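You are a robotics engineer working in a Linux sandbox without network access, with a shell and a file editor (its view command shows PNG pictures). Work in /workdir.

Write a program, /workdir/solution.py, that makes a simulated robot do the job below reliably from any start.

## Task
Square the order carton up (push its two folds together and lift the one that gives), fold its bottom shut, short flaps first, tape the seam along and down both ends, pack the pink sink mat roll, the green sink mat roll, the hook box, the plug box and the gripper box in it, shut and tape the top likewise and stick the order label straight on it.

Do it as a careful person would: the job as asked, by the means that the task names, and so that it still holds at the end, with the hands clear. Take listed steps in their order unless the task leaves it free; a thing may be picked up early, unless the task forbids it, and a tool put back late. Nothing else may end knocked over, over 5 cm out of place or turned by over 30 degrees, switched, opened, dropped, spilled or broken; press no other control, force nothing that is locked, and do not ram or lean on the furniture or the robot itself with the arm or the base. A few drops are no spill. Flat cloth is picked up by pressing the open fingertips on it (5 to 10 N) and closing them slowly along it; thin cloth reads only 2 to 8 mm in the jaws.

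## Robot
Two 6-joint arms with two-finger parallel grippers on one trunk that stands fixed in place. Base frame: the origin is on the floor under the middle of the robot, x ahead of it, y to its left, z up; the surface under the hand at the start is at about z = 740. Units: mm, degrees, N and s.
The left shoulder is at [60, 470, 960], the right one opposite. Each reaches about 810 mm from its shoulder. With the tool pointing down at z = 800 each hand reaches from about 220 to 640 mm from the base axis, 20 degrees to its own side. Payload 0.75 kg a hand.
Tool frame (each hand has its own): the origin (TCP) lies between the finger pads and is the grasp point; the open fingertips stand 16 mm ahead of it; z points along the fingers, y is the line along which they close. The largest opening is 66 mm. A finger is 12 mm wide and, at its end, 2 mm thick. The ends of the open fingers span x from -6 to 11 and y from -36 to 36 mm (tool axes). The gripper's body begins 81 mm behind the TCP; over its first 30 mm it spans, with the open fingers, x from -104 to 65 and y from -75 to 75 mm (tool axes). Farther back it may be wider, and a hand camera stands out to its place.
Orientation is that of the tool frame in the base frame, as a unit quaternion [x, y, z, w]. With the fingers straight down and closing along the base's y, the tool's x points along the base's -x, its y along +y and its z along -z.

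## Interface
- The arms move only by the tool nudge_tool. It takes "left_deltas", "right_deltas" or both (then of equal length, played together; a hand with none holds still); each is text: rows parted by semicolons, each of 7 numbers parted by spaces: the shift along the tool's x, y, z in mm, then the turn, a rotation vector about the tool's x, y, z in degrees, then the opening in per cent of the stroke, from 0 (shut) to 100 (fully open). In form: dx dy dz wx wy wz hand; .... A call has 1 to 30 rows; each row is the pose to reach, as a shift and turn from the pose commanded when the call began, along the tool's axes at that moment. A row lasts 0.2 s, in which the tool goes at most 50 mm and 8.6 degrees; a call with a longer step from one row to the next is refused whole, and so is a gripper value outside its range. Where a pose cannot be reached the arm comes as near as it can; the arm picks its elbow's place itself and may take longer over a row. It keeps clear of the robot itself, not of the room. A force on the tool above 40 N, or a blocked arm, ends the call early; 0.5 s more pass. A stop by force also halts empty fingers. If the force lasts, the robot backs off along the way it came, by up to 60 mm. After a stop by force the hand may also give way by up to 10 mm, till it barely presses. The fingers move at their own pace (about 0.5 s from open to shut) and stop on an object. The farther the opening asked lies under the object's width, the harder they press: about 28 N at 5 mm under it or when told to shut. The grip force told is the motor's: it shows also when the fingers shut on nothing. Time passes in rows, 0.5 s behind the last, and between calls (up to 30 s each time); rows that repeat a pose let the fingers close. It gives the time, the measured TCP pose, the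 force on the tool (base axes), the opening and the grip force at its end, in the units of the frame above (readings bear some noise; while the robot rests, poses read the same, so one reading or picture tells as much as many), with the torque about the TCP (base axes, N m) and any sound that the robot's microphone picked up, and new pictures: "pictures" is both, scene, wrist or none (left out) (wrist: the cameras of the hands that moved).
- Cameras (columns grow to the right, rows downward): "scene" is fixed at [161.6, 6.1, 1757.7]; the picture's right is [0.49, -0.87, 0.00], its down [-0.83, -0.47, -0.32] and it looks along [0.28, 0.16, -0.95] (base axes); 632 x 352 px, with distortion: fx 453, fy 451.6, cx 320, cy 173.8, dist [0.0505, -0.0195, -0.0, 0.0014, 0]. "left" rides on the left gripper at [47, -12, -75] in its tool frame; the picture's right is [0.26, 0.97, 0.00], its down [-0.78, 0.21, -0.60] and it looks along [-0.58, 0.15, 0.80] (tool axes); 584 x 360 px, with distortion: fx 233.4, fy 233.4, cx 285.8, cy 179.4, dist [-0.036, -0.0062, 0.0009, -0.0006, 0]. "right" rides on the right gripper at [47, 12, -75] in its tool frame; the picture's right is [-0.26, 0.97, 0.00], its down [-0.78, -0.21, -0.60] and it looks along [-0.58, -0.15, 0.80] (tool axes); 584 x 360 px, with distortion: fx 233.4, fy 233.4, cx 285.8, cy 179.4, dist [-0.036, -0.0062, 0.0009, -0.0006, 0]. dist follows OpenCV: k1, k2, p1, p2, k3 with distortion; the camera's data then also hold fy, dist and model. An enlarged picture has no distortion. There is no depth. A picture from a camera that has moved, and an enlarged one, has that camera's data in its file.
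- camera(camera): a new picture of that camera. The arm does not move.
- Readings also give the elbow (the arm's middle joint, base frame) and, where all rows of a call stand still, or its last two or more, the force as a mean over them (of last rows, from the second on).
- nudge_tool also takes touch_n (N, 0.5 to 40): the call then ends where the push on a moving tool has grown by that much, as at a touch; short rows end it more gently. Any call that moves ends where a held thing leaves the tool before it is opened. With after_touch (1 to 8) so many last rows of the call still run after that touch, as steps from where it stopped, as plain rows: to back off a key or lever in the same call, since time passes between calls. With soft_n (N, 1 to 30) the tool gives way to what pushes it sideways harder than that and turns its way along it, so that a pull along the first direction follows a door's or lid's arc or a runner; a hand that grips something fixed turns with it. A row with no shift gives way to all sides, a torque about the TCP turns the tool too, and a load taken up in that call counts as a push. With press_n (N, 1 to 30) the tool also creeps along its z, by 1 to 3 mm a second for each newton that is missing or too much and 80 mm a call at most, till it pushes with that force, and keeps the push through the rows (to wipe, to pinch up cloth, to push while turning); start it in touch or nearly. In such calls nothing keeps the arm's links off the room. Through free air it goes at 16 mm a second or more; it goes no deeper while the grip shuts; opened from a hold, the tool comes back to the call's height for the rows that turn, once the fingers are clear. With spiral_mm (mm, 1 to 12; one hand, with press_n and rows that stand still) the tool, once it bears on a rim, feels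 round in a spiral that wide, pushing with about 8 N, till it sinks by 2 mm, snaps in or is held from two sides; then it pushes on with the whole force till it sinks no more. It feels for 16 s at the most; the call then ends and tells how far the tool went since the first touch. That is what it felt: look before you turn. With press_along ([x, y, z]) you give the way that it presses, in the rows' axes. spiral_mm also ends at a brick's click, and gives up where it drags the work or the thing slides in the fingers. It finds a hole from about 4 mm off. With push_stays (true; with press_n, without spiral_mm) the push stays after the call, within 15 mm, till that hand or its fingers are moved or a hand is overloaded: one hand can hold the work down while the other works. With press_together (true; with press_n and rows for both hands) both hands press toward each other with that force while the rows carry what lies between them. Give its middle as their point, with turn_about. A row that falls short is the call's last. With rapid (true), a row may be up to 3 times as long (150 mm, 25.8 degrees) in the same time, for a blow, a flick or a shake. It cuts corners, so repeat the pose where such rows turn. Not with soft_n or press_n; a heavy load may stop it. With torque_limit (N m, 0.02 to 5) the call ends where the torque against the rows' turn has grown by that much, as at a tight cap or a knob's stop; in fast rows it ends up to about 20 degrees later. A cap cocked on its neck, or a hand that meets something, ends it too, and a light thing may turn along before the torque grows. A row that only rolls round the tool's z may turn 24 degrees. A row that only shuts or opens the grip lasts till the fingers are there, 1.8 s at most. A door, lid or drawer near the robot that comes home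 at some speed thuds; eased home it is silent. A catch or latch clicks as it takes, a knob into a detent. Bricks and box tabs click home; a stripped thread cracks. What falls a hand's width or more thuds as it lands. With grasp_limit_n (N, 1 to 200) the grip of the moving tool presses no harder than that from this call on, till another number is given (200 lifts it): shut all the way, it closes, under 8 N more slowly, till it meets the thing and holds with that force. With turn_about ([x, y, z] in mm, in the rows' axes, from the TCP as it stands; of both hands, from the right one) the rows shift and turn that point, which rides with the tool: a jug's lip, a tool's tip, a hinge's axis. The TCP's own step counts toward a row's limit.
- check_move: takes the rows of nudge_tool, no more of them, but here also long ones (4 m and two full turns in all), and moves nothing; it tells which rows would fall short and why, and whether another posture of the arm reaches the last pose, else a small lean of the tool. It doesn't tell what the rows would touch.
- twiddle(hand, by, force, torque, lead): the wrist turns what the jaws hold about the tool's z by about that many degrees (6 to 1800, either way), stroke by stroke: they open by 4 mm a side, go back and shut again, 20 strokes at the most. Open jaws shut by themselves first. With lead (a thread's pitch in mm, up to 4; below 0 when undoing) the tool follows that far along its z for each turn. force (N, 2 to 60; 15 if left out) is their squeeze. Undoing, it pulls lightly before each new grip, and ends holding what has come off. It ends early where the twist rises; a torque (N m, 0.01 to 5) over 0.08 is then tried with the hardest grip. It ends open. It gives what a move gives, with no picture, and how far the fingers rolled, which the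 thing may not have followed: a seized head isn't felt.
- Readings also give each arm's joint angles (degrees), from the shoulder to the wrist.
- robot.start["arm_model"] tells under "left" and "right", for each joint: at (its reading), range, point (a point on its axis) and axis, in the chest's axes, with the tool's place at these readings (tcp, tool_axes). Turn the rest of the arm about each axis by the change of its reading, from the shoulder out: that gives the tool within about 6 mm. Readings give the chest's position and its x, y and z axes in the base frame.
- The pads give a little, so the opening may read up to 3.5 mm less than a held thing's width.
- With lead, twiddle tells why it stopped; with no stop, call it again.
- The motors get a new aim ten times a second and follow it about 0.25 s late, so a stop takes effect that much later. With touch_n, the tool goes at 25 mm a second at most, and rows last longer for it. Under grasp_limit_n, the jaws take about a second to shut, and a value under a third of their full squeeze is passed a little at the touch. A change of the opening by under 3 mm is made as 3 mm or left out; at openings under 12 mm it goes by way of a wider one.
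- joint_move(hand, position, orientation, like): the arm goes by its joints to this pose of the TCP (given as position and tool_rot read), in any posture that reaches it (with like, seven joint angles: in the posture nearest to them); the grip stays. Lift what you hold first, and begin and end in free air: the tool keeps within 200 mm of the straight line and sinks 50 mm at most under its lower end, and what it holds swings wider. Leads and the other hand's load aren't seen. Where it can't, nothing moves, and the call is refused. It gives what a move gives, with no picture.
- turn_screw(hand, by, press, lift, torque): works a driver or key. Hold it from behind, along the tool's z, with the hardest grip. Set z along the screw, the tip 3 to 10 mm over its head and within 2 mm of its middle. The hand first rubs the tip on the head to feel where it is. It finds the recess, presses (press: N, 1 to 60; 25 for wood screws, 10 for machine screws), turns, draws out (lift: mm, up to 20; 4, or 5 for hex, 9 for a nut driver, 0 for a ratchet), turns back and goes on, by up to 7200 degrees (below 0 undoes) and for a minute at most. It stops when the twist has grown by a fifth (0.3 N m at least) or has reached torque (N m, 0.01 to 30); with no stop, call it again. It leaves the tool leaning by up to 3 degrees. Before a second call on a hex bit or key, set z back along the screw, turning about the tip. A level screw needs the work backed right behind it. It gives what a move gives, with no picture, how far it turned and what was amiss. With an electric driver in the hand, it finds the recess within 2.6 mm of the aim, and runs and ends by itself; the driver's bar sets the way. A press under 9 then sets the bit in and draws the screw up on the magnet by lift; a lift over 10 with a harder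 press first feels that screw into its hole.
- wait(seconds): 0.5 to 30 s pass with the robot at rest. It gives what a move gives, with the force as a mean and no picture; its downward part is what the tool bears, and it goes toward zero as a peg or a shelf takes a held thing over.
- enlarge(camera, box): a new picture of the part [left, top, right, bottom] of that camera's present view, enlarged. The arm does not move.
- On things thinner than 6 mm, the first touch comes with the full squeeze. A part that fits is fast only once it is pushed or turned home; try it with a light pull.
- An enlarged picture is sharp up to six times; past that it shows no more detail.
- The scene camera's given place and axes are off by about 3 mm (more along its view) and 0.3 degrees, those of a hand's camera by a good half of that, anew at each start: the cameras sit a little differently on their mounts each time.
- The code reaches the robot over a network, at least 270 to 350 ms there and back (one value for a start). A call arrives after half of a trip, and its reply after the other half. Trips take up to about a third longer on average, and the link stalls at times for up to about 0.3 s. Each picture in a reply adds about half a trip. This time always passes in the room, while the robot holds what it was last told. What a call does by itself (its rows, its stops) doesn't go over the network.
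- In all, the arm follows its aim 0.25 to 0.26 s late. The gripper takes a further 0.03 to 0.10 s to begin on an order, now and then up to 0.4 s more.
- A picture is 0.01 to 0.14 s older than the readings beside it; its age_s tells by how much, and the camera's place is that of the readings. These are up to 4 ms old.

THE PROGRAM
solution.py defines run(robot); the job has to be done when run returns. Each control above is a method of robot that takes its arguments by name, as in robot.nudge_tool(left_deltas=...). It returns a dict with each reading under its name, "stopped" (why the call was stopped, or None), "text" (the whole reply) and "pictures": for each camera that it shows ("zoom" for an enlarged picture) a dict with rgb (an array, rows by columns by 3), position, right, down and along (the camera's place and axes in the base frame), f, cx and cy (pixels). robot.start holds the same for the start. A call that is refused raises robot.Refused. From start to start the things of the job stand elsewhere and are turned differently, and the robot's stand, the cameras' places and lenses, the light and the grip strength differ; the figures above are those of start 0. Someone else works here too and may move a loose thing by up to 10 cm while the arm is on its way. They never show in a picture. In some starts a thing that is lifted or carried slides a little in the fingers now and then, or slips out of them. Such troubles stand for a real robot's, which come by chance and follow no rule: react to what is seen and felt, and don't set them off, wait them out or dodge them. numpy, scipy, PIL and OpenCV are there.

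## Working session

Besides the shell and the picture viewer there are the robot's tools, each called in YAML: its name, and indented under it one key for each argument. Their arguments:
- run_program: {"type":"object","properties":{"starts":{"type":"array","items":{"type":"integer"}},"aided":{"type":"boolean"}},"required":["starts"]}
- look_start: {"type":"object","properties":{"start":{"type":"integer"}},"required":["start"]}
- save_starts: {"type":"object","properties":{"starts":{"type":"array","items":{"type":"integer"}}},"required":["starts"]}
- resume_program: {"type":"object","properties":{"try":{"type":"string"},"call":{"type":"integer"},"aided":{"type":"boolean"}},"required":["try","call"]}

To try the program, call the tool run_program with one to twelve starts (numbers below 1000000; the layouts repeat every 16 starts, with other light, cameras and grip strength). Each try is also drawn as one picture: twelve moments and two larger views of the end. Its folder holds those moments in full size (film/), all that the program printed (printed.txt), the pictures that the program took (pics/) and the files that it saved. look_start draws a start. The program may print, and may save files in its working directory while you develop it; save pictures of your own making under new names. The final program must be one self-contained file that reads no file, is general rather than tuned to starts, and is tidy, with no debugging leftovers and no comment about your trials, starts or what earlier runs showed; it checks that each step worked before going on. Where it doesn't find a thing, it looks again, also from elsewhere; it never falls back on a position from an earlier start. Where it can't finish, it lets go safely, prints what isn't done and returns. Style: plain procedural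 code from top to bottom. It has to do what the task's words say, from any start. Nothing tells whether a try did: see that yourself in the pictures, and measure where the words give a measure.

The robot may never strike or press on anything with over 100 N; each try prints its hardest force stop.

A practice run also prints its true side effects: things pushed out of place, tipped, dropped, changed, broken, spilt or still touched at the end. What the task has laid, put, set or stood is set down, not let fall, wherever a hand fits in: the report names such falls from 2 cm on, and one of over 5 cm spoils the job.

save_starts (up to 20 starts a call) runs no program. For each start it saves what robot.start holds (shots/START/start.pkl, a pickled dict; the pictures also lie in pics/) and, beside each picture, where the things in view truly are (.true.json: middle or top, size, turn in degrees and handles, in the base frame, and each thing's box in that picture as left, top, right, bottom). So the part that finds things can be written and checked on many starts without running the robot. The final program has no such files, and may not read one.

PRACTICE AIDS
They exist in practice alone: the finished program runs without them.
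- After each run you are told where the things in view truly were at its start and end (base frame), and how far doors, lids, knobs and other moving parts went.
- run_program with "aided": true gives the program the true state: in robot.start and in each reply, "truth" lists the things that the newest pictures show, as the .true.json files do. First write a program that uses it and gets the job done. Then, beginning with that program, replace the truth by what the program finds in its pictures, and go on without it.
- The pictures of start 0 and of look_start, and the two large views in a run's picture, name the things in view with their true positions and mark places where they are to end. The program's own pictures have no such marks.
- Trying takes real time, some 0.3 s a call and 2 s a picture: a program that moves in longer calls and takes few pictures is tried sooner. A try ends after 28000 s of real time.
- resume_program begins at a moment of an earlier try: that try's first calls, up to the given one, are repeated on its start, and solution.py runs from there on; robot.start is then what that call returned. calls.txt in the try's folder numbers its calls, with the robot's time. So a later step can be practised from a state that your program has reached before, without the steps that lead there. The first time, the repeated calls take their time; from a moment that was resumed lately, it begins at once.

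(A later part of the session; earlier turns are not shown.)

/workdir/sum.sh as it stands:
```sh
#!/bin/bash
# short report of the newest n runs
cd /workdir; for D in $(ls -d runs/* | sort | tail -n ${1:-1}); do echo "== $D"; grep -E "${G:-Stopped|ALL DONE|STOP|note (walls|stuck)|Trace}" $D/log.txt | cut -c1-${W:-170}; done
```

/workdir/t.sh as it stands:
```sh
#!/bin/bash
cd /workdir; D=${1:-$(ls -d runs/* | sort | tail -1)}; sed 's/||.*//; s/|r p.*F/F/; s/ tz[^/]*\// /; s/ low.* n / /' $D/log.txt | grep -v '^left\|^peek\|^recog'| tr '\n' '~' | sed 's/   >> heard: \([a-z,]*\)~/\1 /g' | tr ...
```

```bash
cd /workdir; ./sum.sh 4; echo; tail -n 9 runs/083_start0/log.txt | cut -c1-130; echo; tail -n 9 runs/083_start11/log.txt | cut -c1-200; echo; grep -E "note seat|^gun|  tape" runs/083_start10/log.txt | sed 's/ |l p.*|r/ /; s/||.*//' | cut -c1-120 | head -24
```

```text
== runs/083_start0
STOP stopped in row 24 (right hand): the arm was blocked; the commanded pose is now the measured one
STOP stopped in row 6 (right hand): the arm was blocked; the commanded pose is now the measured one
STOP out of reach
STOP out of reach
STOP out of reach
STOP out of reach
STOP out of reach
STOP out of reach
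STOP out of reach
STOP out of reach
STOP out of reach
STOP out of reach
STOP out of reach
STOP out of reach
STOP out of reach
STOP out of reach
STOP out of reach
STOP out of reach
STOP out of reach
STOP out of reach
STOP out of reach
STOP out of reach
STOP out of reach
STOP out of reach
STOP out of reach
STOP out of reach
STOP out of reach
STOP out of reach
STOP out of reach
STOP out of reach
STOP out of reach
STOP out of reach
STOP out of reach
STOP out of reach
STOP out of reach
STOP out of reach
STOP out of reach
STOP out of reach
STOP out of reach
Stopped,as the tape gun was missed. Not done: shut and tape the top; stick the label on.
== runs/083_start10
STOP out of reach
STOP out of reach
Stopped,as the tape does not take on the seam. Not done: shut and tape the bottom; turn it over; pack the goods; shut and tape the top; stick the label on.
== runs/083_start11
Stopped,as the carton is not as expected. Not done: shut and tape the top; stick the label on.
== runs/083_start5
STOP stopped in row 5 (right hand): the held thing left the tool; the commanded pose is now the measured one
STOP out of reach
note stuck [0.2,4.1,1.0] 100.0 100.0 [([410,33,845],-4.0,0,[844,845])]
ALL DONE

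note hover 45 [[370,-260,769]]
   >> right hand out of reach,approached as far as the arm can: row 1 (row 1: joint 4,6 at its end (1 is at the shoulder); short b
STOP out of reach
gun t=1355 |l p[410,-5,860] m[2,1,1] u[0,0,0] F[-5,6,20] w65 |r p[321,-443,1054] m[-1,0,-2] u[0,0,0] F[0,-1,0] w0 || BT=90 FT=90 L
   >> right hand out of reach,approached as far as the arm can: row 1 (row 1: joint 4,6 at its end (1 is at the shoulder); short b
STOP out of reach
   >> right hand out of reach,approached as far as the arm can: row 2 (row 2: joint 4,6 at its end (1 is at the shoulder); short b
STOP out of reach
Stopped,as the tape gun was missed. Not done: shut and tape the top; stick the label on.

fold 122 t=1224 |l p[273,-9,839] m[-3,-5,1] u[0,0,0] F[-3,3,1] w66 |r p[434,-31,820] m[-5,5,0] u[-1,-3,-3] F[-6,-5,5] w66 || BB=90 FB=90 LT=66 RB=90 RT=125 sh=89 in[408,-19,748],-5
  look standing [408,-11,-2,90,66,66,-50,-50] -> [408.6,-17.2,-4.7,90.0] [66,66,-54,-55] [[41,63]] || BT=-57 FT=-56 LB=90 LT=66 RT=67 sh=89 in[408,-19,748],-5
hold t=1232 |l p[274,-9,839] m[-2,-5,1] u[0,0,0] F[-2,2,0] w66 |r p[488,-47,847] m[4,2,4] u[-4,-2,-4] F[-1,-1,5] w0 || BT=-57 LB=90 LT=66 RB=90 RT=111 sh=89 in[409,-19,748],-5
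near t=1239 |l p[392,41,838] m[0,-2,1] u[0,2,-1] F[1,-1,4] w66 |r p[488,-47,845] m[3,2,2] u[-4,-2,-4] F[-1,-2,6] w0 || FB=90 FT=-56 LB=90 LT=105 RB=90 RT=113 sh=89 in[409,-19,748],-5
wedge t=1240 |l p[417,41,836] m[4,0,1] u[-4,2,-2] F[-4,5,2] w66 |r p[488,-47,845] m[3,2,2] u[-4,-2,-4] F[-1,-1,5] w0 || BB=90 FB=90 FT=-56 LT=94 RB=90 RT=114 sh=89 in[409,-19,748],-5
free t=1244 |l p[418,41,836] m[5,0,2] u[-4,2,-2] F[-4,4,2] w66 |r p[438,-219,924] m[1,0,-8] u[0,0,0] F[5,2,-3] w0 || BT=-57 FB=90 FT=-56 LB=90 LT=94 RB=90 RT=103 sh=89 in[409,-19,748],-5
  look standing [409,-17,-5,90,100,100,-50,-50] -> [409.1,-15.5,-4.6,90.0] [100,100,-52,-58] [[51,106]] || BT=-57 FB=90 FT=-56 LB=90 LT=94 RB=90 RT=103 sh=89 in[409,-19,748],-5
  look standing [409,-17,-5,90,100,100,-50,-50] -> [408.9,-14.9,-4.6,90.0] [100,100,-52,-58] [[51,111],[0,8],[18,26]] || BT=-57 FB=90 FT=-56 LB=90 LT=94 RB=90 RT=103 sh=89 in[409,-19,748],-5
Stopped,as the carton is not as expected. Not done: shut and tape the top; stick the label on.

gun t=408  p[440,-400,758] m[1,0,0] u[0,0,0] F[3,-1,6] w21 
gun up t=420  p[531,-224,1106] m[-2,-5,1] u[0,0,0] F[1,0,-8] w21 
note seat [-3.3,-0.8,1.6,27.6,1.4] [[61,143],[0,0],[0,6]] handle[30.6,2.2,-14.0] centre[-58.7,16.1,15.2]
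note seat [-4.8,-1.0,1.0,26.7,1.0] [[71,109],[0,0],[0,5]] handle[33.7,1.9,-15.9] centre[-55.6,15.8,13.5]
gun down t=445  p[439,-393,760] m[2,1,3] u[0,0,0] F[-5,-2,6] w22 
gun t=468  p[443,-393,758] m[1,1,0] u[0,0,0] F[2,0,2] w22 
gun up t=480  p[530,-225,1104] m[-3,-6,-1] u[0,0,0] F[-1,0,-7] w21 
note seat [-3.2,-1.1,2.0,22.8,0.4] [[51,130],[0,0],[0,6]] handle[33.6,2.4,-11.2] centre[-57.4,16.5,11.6]
note seat [-3.9,-1.0,1.4,22.2,0.5] [[72,111],[0,0],[0,5]] handle[35.0,1.5,-11.7] centre[-56.3,16.7,10.0]
gun down t=505  p[439,-396,762] m[3,1,3] u[0,0,0] F[-5,-2,4] w22 
gun t=526  p[442,-396,756] m[0,0,-2] u[0,0,0] F[0,-1,2] w21 
gun up t=538  p[531,-223,1107] m[-2,-4,2] u[0,0,0] F[-2,-1,-7] w21 
note seat [-2.7,-1.3,-0.1,22.7,0.1] [[52,126],[0,0],[0,5]] handle[33.8,2.3,-14.1] centre[-57.4,16.7,9.0]
note seat [-4.8,-1.7,-1.0,22.0,0.7] [[67,109],[0,0],[0,3]] handle[33.0,1.3,-14.1] centre[-57.9,16.2,8.1]
gun down t=563  p[439,-395,758] m[3,0,2] u[0,0,0] F[-5,-2,4] w20 
gun t=585  p[441,-395,758] m[-1,0,0] u[0,0,0] F[2,1,6] w22 
gun up t=598  p[531,-225,1106] m[-2,-6,0] u[0,0,0] F[-2,0,-6] w21 
note seat [-3.9,-1.6,1.0,27.3,1.4] [[56,142],[0,0],[0,6]] handle[29.3,2.0,-13.4] centre[-59.0,15.8,17.5]
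note seat [-5.1,-2.6,0.8,27.8,1.6] [[51,91],[44,66],[0,8]] handle[29.7,0.1,-15.0] centre[-59.7,13.4,15.7]
note seat [-3.0,-1.8,0.7,28.3,-0.1] [[47,70],[17,74],[0,7]] handle[29.6,0.1,-14.2] centre[-59.5,14.1,16.2]
note seat [0.0,-2.1,4.0,32.2,-3.4] [[104,148],[34,88],[5,8]] handle[25.2,-2.9,-16.8] centre[-59.1,18.6,21.3]
note seat [-3.0,-2.2,6.2,35.4,-2.9] [[100,125],[49,84],[4,7]] handle[22.5,-3.1,-18.1] centre[-58.8,19.4,25.0]
note seat [-5.1,-1.6,8.1,40.0,-4.9] [[132,168],[48,80],[6,6]] handle[18.9,-4.8,-19.0] centre[-59.2,19.5,30.2]
note seat [-10.2,-1.6,8.1,47.8,-8.0] [[24,83],[17,45],[8,8]] handle[13.3,-2.6,-19.8] centre[-57.3,25.1,36.6]
```

View /workdir/runs/083_start5/film.png

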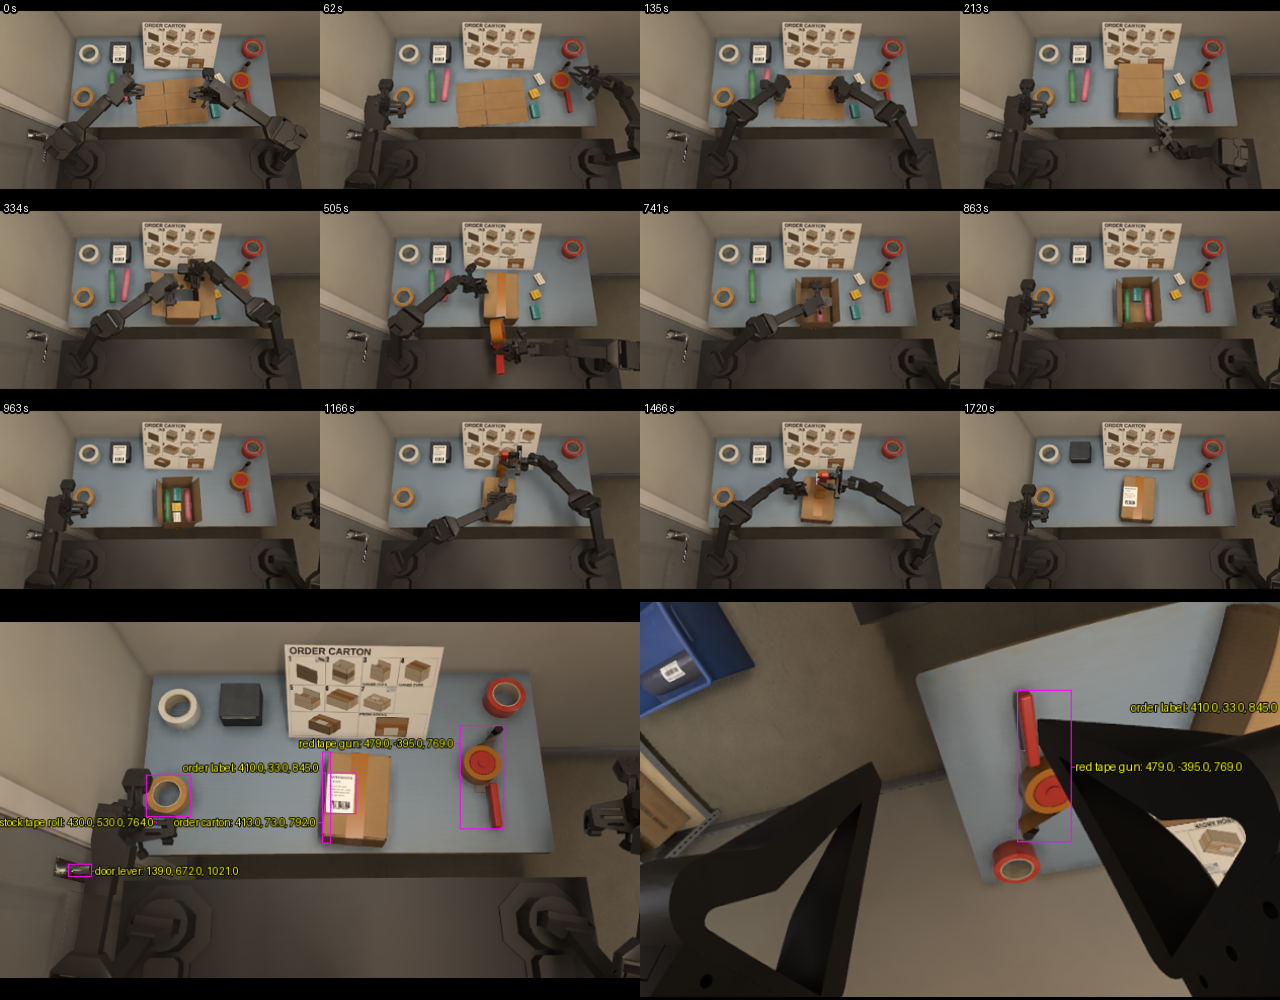

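```bash
cd /workdir; n=$(grep -n "STOP stopped in row 24" runs/083_start0/log.txt | head -1 | cut -d: -f1); sed -n "$((n-14)),$((n+12))p" runs/083_start0/log.txt | sed 's/ |l p.*|r/ /; s/||.*//' | cut -c1-150; echo; grep -E "^gun" runs/083_start0/log.txt | sed 's/ |l p.*|r/ /; s/||.*//' | cut -c1-100;  echo; grep -B3 -A3 "held thing left" runs/083_start5/log.txt | sed 's/||.*//' | cut -c1-150; grep -h "  tape" runs/083_start{0,5,11}/log.txt | cut -c1-50 | paste - - -
```

```text
roll -122 -38 4 [-5,19,3] [-2,-17,-4] tz0.04/0.47 q4=165 t=1205 |r p[92,-9,910] m[-24,0,-15] u[0,0,0] F[-3,1,-5] w19 
roll -147 -38 0 [-42,43,26] [9,-16,-8] tz-0.09/0.10 q4=167 t=1206 |r p[33,-7,915] m[-46,1,-11] u[0,0,0] F[2,1,-8] w19 
note seat [-14.4,3.2,0.4,37.4,3.7] [[66,122],[0,0],[0,2]] handle[13.3,2.9,-26.4] centre[-70.2,17.2,16.1]
roll -145 -38 0 [-90,89,52] [11,-15,-8] tz-0.16/0.40 q4=166 t=1210 |r p[6,-1,909] m[-84,5,-6] u[0,0,0] F[2,-4,-3] w19 
roll -141 -38 0 [-80,86,46] [11,-15,-7] tz0.01/0.31 q4=166 t=1211 |r p[17,0,907] m[-79,4,-8] u[0,0,0] F[0,1,-6] w19 
roll -114 -38 4 [-34,65,33] [-2,-16,-8] tz-0.07/0.29 q4=166 t=1212 |r p[77,-2,904] m[-46,6,-11] u[0,0,0] F[0,5,-9] w19 
roll -147 -48 0 [-113,93,53] [12,-14,-7] tz-0.08/0.41 q4=165 t=1214 |r p[-13,-3,899] m[-90,2,-5] u[0,0,0] F[1,-4,-2] w19 
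note seat [-14.2,3.3,0.2,37.5,3.8] [[71,106],[0,0],[0,1]] handle[12.9,1.9,-27.3] centre[-70.6,16.3,15.6]
roll -145 -48 0 [-88,89,48] [12,-15,-7] tz0.20/-0.05 q4=165 t=1217 |r p[8,0,900] m[-85,4,-5] u[0,0,0] F[-1,4,-6] w19 
roll -141 -48 0 [-90,88,49] [12,-15,-7] tz0.20/-0.01 q4=165 t=1218 |r p[10,0,900] m[-87,4,-5] u[0,0,0] F[-1,4,-6] w19 
roll -120 -48 4 [-38,69,37] [-2,-15,-8] tz-0.08/0.35 q4=166 t=1219 |r p[69,-1,898] m[-48,6,-7] u[0,0,0] F[1,2,-5] w19 
roll -148 -40 0 [-116,85,46] [13,-14,-7] tz-0.13/0.36 q4=165 t=1221 |r p[-16,-10,905] m[-93,-2,-9] u[0,0,0] F[0,5,-8] w19 
roll -170 10 0 [37,9,8] [-15,-11,-8] tz-0.02/0.31 q4=175 t=1224 |r p[117,20,1007] m[-4,2,-10] u[0,0,0] F[0,1,-8] w19 
   >> stopped in row 24 (right hand): the arm was blocked; the commanded pose is now the measured one
STOP stopped in row 24 (right hand): the arm was blocked; the commanded pose is now the measured one
roll -170 45 0 [-138,13,-45] [18,-6,6] tz0.00/-1.09 q4=165 t=1230 |r p[187,19,1033] m[0,0,0] u[0,0,0] F[4,0,-2] w39 
   >> stopped in row 6 (right hand): the arm was blocked; the commanded pose is now the measured one
STOP stopped in row 6 (right hand): the arm was blocked; the commanded pose is now the measured one
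roll -185 80 0 [-109,23,-60] [17,-6,9] tz0.00/-1.13 q4=162 t=1232 |r p[230,6,1034] m[0,0,0] u[0,0,0] F[6,0,-3] w36 
MISS left [  0.   0. -22.   2.   1.  -1.] [-0.  0. -4.] time_s: 1235.2
left_position: [429.2,65.0,1028.3]
left_tool_rot: [0.053,0.908,-0.416,0.014]
left_force: [-0.5,0.5,-3.5]
left_wrist_torque: [-0.01,-0.08,0.0]
left_gripper_width: 0.0
left_finge
MISS left [10. -9. 14.  1.  0. -0.] [ 2. -1.  2.] time_s: 1238.7

gun t=379  p[407,-418,758] m[1,3,0] u[0,0,0] F[2,2,7] w20 
gun up t=391  p[529,-229,1111] m[-4,-10,6] u[0,0,0] F[1,0,-8] w20 
gun down t=523  p[394,-422,758] m[0,2,5] u[0,0,0] F[-6,-1,22] w19 
gun t=1084  p[397,-422,757] m[0,0,-1] u[0,0,0] F[0,0,6] w20 
gun up t=1097  p[533,-228,1108] m[0,-9,3] u[0,0,0] F[1,0,-8] w20 
gun down t=1262  p[298,-246,943] m[0,0,0] u[0,0,0] F[0,1,0] w20 
gun t=1326  p[340,-385,1037] m[0,0,0] u[0,0,0] F[-2,0,-1] w0 
gun t=1341  p[332,-419,1047] m[1,0,-1] u[0,0,0] F[0,1,0] w0 
gun t=1355  p[321,-443,1054] m[-1,0,-2] u[0,0,0] F[0,-1,0] w0 

roll -141 -48 0 [-114,116,64] [12,-14,-7] tz0.03/0.28 q4=165 t=1266 |r p[11,-1,906] m[-98,16,-4] u[0,0,0] F[-1,4,-9] w22 
roll -120 -48 3 [-73,101,55] [-1,-15,-8] tz0.07/0.24 q4=165 t=1267 |r p[58,-2,904] m[-71,16,-7] u[0,0,0] F[1,4,-9] w22 
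roll -148 -40 0 [-152,117,72] [13,-13,-7] tz-0.07/0.36 q4=166 t=1269 |r p[-23,-8,917] m[-112,12,-2] u[0,0,0] F[0,4,-7] w22 
   >> stopped in row 5 (right hand): the held thing left the tool; the commanded pose is now the measured one
STOP stopped in row 5 (right hand): the held thing left the tool; the commanded pose is now the measured one
roll -170 10 0 [-325,21,-40] [20,-4,2] tz0.00/0.20 q4=167 t=1278 |r p[25,13,983] m[0,0,0] u[0,0,0] F[0,0,0] w23 
roll -170 45 0 [23,7,16] [-4,-8,-14] tz-0.14/0.25 q4=3 t=1283 |r p[189,36,1100] m[0,0,14] u[0,0,0] F[-3,-6,-7] w22 
roll -185 80 0 [-2,-1,-1] [-2,-7,-13] tz-0.02/0.09 q4=-2 t=1285 |r p[189,45,1126] m[-2,0,14] u[0,0,0] F[-1,-6,-6] w22 
  tape [6,7,7,9,11,12,13,15,15,15,16,16] [23,18,15	  tape [17,17,16] [-33,-32,-33]	  tape [13,14,13] [0,0,1]
  tape [5,6,6,8,10,11,13,14,14,16,16,16] [19,18,14	  tape [0,0,13] [-1,-2,-28]	  tape [11,11,13] [-5,-2,-4]
  tape [4,5,8,10,11,13,14,15,15,15,16,16] [22,14,1	  tape [15,16,15] [-29,-29,-28]	  tape [13,15,12] [-2,-1,0]
  tape [0,6,7,9,11,12,13,15,14,15,16,16] [-1,14,9,	  tape [1,-2,9] [-3,-4,-28]	  tape [11,11,13] [-2,-2,-2]
  tape [4,6,8,9,11,12,14,14,14,15,16,16] [17,14,8,	  tape [20,19,17] [-29,-28,-28]	  tape [10,11,12] [-2,0,-2]
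  tape [8,6,5,4,5,6,8,10,12,13,15,15] [11,16,23,21	  tape [20,20,4] [-34,-32,2]	  tape [12,12,11] [1,3,2]
  tape [8,5,5,5,5,7,9,11,13,13,16,16] [14,19,24,20	  tape [20,21,20] [-33,-31,-30]	  tape [14,14,12] [-2,0,4]
```

```bash
cd /workdir; f() { ./t.sh $1 | awk -v n=$2 '/^gun up/{k++} k==n' | sed 's/handle.*//; s/ t=[0-9]*//' | sed -n "$3" | cut -c1-105; }; f runs/083_start0 2 '/roll -78/,+15p'; echo; f runs/083_start5 2 '/roll -78/,+13p'; echo;  f runs/083_start5 3 '/roll -114/,+20p'; grep -h "look standing.*90,90,90,90" runs/083_start{0,5}/log.txt | cut -c1-90 | tail -8
```

```text
rip,rip roll -78 14 6 [-2,1,-7] [-3,0,-7] -0.46 q4=152 F[5,3,3] w20 
rip,rip roll -114 14 6 [-5,1,-12] [2,-1,-8] -0.52 q4=158 F[2,1,3] w20 
roll -130 14 0 [4,3,0] [-3,-4,0] 0.42 q4=157 F[1,1,-3] w20 
roll -145 6 0 [-2,0,-9] [-1,-4,9] 0.39 q4=159 F[1,1,-2] w20 
roll -147 -18 0 [1,1,1] [-2,-4,8] 0.44 q4=156 F[-1,-5,-3] w20 
note seat [-9.5,1.6,-1.1,15.5,0.6] [[63,141],[0,0],[5,9]] 
roll -145 -18 0 [0,1,2] [-2,-5,7] 0.38 q4=158 F[2,3,-7] w20 
roll -141 -18 0 [-3,1,3] [1,-7,4] 0.29 q4=157 F[0,3,-4] w20 
roll -124 -18 4 [2,4,10] [-1,-10,-6] 0.85 q4=156 F[-6,-4,-2] w22 
roll -147 -18 0 [6,-7,-14] [-6,-3,8] 0.28 q4=160 F[2,1,-1] w21 
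note seat [-10.0,1.7,-1.0,24.6,-5.4] [[72,148],[0,0],[0,8]] 
roll -145 -18 0 [-36,36,24] [10,-16,-6] 0.18 q4=166 F[3,0,-8] w20 
roll -141 -18 0 [-16,21,6] [10,-17,-5] -0.09 q4=165 F[0,2,1] w20 
roll -117 -18 4 [5,1,-4] [-2,-16,-1] 0.41 q4=165 F[-4,-1,-4] w20 
roll -147 -18 0 [-27,25,15] [9,-17,-6] 0.02 q4=166 F[3,0,-6] w20 
note seat [-10.6,1.8,-0.8,26.1,13.0] [[41,93],[0,0],[0,3]] 

rip,rip roll -78 14 6 [-4,1,-6] [2,0,-6] -0.52 q4=142 F[3,3,3] w22 
rip roll -114 14 6 [-1,0,-15] [3,0,-8] -0.66 q4=151 F[3,3,2] w22 
roll -130 14 0 [2,6,-3] [1,-5,3] 0.43 q4=149 F[1,3,-3] w22 
roll -145 6 0 [0,-2,-7] [1,-3,10] 0.39 q4=158 F[0,0,0] w22 
roll -147 -18 0 [1,1,0] [0,-4,9] 0.42 q4=163 F[1,-5,-2] w22 
note seat [-4.5,0.7,5.4,22.0,3.2] [[69,103],[0,0],[4,7]] 
roll -145 -18 0 [1,0,-3] [-1,-4,12] 0.28 q4=158 F[0,0,-8] w22 
roll -141 -18 0 [-3,1,1] [2,-6,12] 0.32 q4=157 F[-1,0,-9] w22 
roll -124 -18 3 [10,-3,4] [0,-2,7] 0.53 q4=151 F[-2,1,-8] w22 
snap roll -147 -18 0 [0,0,-4] [0,-3,11] 0.35 q4=159 F[1,-1,-1] w22 
note seat [-9.0,3.2,7.1,43.7,9.6] [[62,137],[0,0],[1,1]] 
roll -145 -18 0 [-111,133,140] [9,-13,-12] 0.36 q4=165 F[0,0,-8] w22 
roll -141 -18 0 [-85,109,77] [9,-15,-10] 0.29 q4=165 F[-2,2,-1] w22 
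roll -117 -18 3 [-41,87,62] [-1,-15,-11] 0.27 q4=165 F[0,5,-8] w22 

rip,rip roll -114 14 6 [-3,0,-9] [6,5,-8] -0.42 q4=152 F[0,1,4] w20 
roll -130 14 0 [4,6,0] [1,-1,0] 0.42 q4=149 F[1,4,-7] w20 
roll -145 6 0 [-1,0,1] [2,-1,-1] 0.39 q4=151 F[1,1,-1] w20 
roll -147 -18 0 [1,-1,0] [1,0,-1] 0.38 q4=151 F[0,-4,-2] w20 
note seat [-9.3,-1.5,4.9,9.3,4.9] [[74,114],[0,0],[3,7]] 
roll -145 -18 0 [-3,2,-2] [3,-3,1] 0.31 q4=151 F[-1,-1,-9] w20 
roll -141 -18 0 [2,-1,2] [2,-2,-1] 0.28 q4=149 F[0,5,-8] w20 
roll -124 -18 4 [17,2,13] [0,-4,-13] -0.07 q4=150 F[-1,-4,0] w20 
rip roll -147 -18 0 [-2,-3,-11] [2,-1,-2] 0.40 q4=154 F[1,1,-1] w20 
note seat [-9.3,-1.7,5.2,9.3,5.1] [[64,110],[0,0],[3,7]] 
roll -145 -18 0 [0,2,-2] [2,-3,0] 0.31 q4=151 F[-1,0,-9] w20 
roll -141 -18 0 [1,0,0] [1,-2,1] 0.38 q4=151 F[0,-1,-8] w20 
roll -117 -18 4 [16,-1,12] [0,-2,-11] 0.03 q4=150 F[-1,-5,-1] w20 
rip roll -147 -18 0 [-3,0,-9] [3,-2,-2] 0.40 q4=153 F[1,1,-2] w20 
note seat [-8.9,-2.3,5.3,8.9,5.2] [[65,111],[0,0],[3,7]] 
roll -145 -18 0 [1,1,-3] [2,-3,1] 0.30 q4=151 F[-1,0,-8] w20 
roll -141 -18 0 [2,1,3] [0,-4,-2] 0.37 q4=150 F[1,5,-9] w20 
roll -110 -18 4 [23,-6,10] [0,1,-10] -0.00 q4=152 F[-1,-5,0] w20 
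rip roll -147 -18 0 [0,4,-5] [0,-2,-4] 0.35 q4=151 F[1,2,-1] w20 
note seat [-9.2,-2.0,4.9,7.8,5.3] [[48,91],[0,0],[3,7]] 
roll -145 -18 0 [0,-3,-8] [0,1,4] 0.34 q4=150 F[-1,2,-7] w20 
  look standing [396,-19,2,88,90,90,90,90] -> [397.1,-13.4,-2.1,89.6] [90,90,90,90] [[60,6
  look standing [397,-13,-2,90,90,90,90,90] -> [401.1,-14.6,0.0,90.1] [90,90,90,90] [[112,
  look standing [401,-15,0,90,90,90,90,90] -> [401.0,-14.2,0.1,89.9] [90,90,90,90] [[113,1
  look standing [408,-14,-4,90,90,90,90,90] -> [405.3,-7.1,-5.6,90.3] [90,90,90,90] [[49,4
  look standing [405,-7,-6,90,90,90,90,90] -> [404.7,-7.1,-5.4,90.3] [90,90,90,90] [[83,87
  look standing [405,-7,-5,90,90,90,90,90] -> [407.4,-7.4,-4.9,90.4] [90,90,90,90] [[86,88
  look standing [407,-7,-5,90,90,90,90,90] -> [407.3,-7.4,-4.9,90.4] [90,90,90,90] [[86,88
  look standing [407,-7,-5,90,90,90,90,90] -> [407.8,-7.0,-5.0,90.4] [90,90,90,90] [[87,88
```

```bash
cd /workdir; f() { ./t.sh $1 | awk -v n=$2 '/^gun up/{k++} k==n' | sed 's/handle.*//; s/ t=[0-9]*//; s/ q4=[0-9]*//' | sed -n "$3" | cut -c1-105; }; f runs/083_start10 4 '3,32p'; for s in 0 5 10 11; do grep -h -o "finger_force: [0-9.]*" runs/083_start$s/*.txt | sort | uniq -c | sort -n | tail -1; done; grep -c . runs/083_start10/calls.txt; sed -n '196,200p' runs/083_start10/calls.txt | cut -c1-200
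```

```text
note seat [-5.1,-2.6,0.8,27.8,1.6] [[51,91],[44,66],[0,8]] 
roll 147 -50 0 [-3,0,-4] [3,0,4] 0.14 true [146,9,-55] [-10.0,-0.6] F[-6,-4,-4] w21 
note seat [-3.0,-1.8,0.7,28.3,-0.1] [[47,70],[17,74],[0,7]] 
roll 145 -50 0 [2,4,3] [0,-3,0] 0.09 true [142,12,-50] [-6.7,-1.1] F[-10,-6,-6] w21 
roll 141 -50 0 [-1,-1,-10] [1,-2,10] 0.08 true [135,9,-63] [-5.4,-0.6] F[10,6,-4] w21 
roll 124 -50 3 [-8,0,1] [0,-2,9] -0.50 true [134,24,-55] [1.6,-5.3] F[-1,-2,-7] w22 
roll 147 -50 0 [1,-2,2] [-1,0,8] 0.16 true [161,23,-55] [-5.9,-5.5] F[12,6,-4] w21 
note seat [0.0,-2.1,4.0,32.2,-3.4] [[104,148],[34,88],[5,8]] 
roll 145 -50 0 [-1,0,-3] [0,0,11] 0.12 true [143,8,-61] [-3.0,-1.8] F[1,0,-7] w21 
roll 141 -50 0 [1,1,1] [-2,0,10] 0.09 true [143,8,-57] [-2.2,-1.6] F[0,0,-8] w21 
roll 117 -50 3 [-3,0,4] [0,0,7] -0.77 true [132,16,-55] [2.1,-4.1] F[15,5,-3] w22 
roll 147 -50 0 [2,0,7] [-2,0,0] 0.11 true [155,17,-53] [-2.9,-4.7] F[-10,-5,-7] w22 
note seat [-3.0,-2.2,6.2,35.4,-2.9] [[100,125],[49,84],[4,7]] 
roll 145 -50 0 [-1,2,-10] [-1,-2,10] 0.15 true [149,7,-66] [-7.1,-1.6] F[11,6,-3] w22 
roll 141 -50 0 [-2,1,-1] [1,-3,11] 0.09 true [144,8,-57] [-6.0,-1.8] F[1,1,-8] w22 
roll 110 -50 3 [1,-2,1] [0,0,10] -0.83 true [132,12,-55] [1.7,-3.7] F[16,7,-2] w23 
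roll 147 -50 0 [4,-1,9] [-4,0,1] 0.16 true [160,18,-49] [-6.7,-5.6] F[-9,-6,-6] w22 
note seat [-5.1,-1.6,8.1,40.0,-4.9] [[132,168],[48,80],[6,6]] 
roll 145 -50 0 [-3,2,-10] [-1,-2,10] 0.07 true [142,6,-65] [-10.1,-0.8] F[10,6,-3] w22 
roll 141 -50 0 [-1,1,2] [-1,-2,8] 0.21 true [140,7,-53] [-7.8,-2.0] F[-4,-2,-7] w22 
roll 110 -50 3 [6,-5,-1] [0,2,9] -0.84 true [131,20,-56] [3.7,-6.8] F[16,7,-3] w23 
roll 124 -30 3 [-11,7,0] [0,-5,9] -0.36 true [133,29,-36] [-4.3,-6.4] F[2,0,-6] w23 
REACH right 597
REACH right 607
REACH right 617
REACH right 628
REACH right 639
roll 147 -30 0 [-16,-40,-29] [7,12,14] -0.63 true [138,-14,-67] [22.2,-5.2] F[-3,-4,-5] w22 
note seat [-10.2,-1.6,8.1,47.8,-8.0] [[24,83],[17,45],[8,8]] 
REACH right 643
771
196 415.2 s nudge_tool
197 420.0 s nudge_tool
198 420.5 s enlarge
199 421.0 s camera
200 421.5 s camera
```

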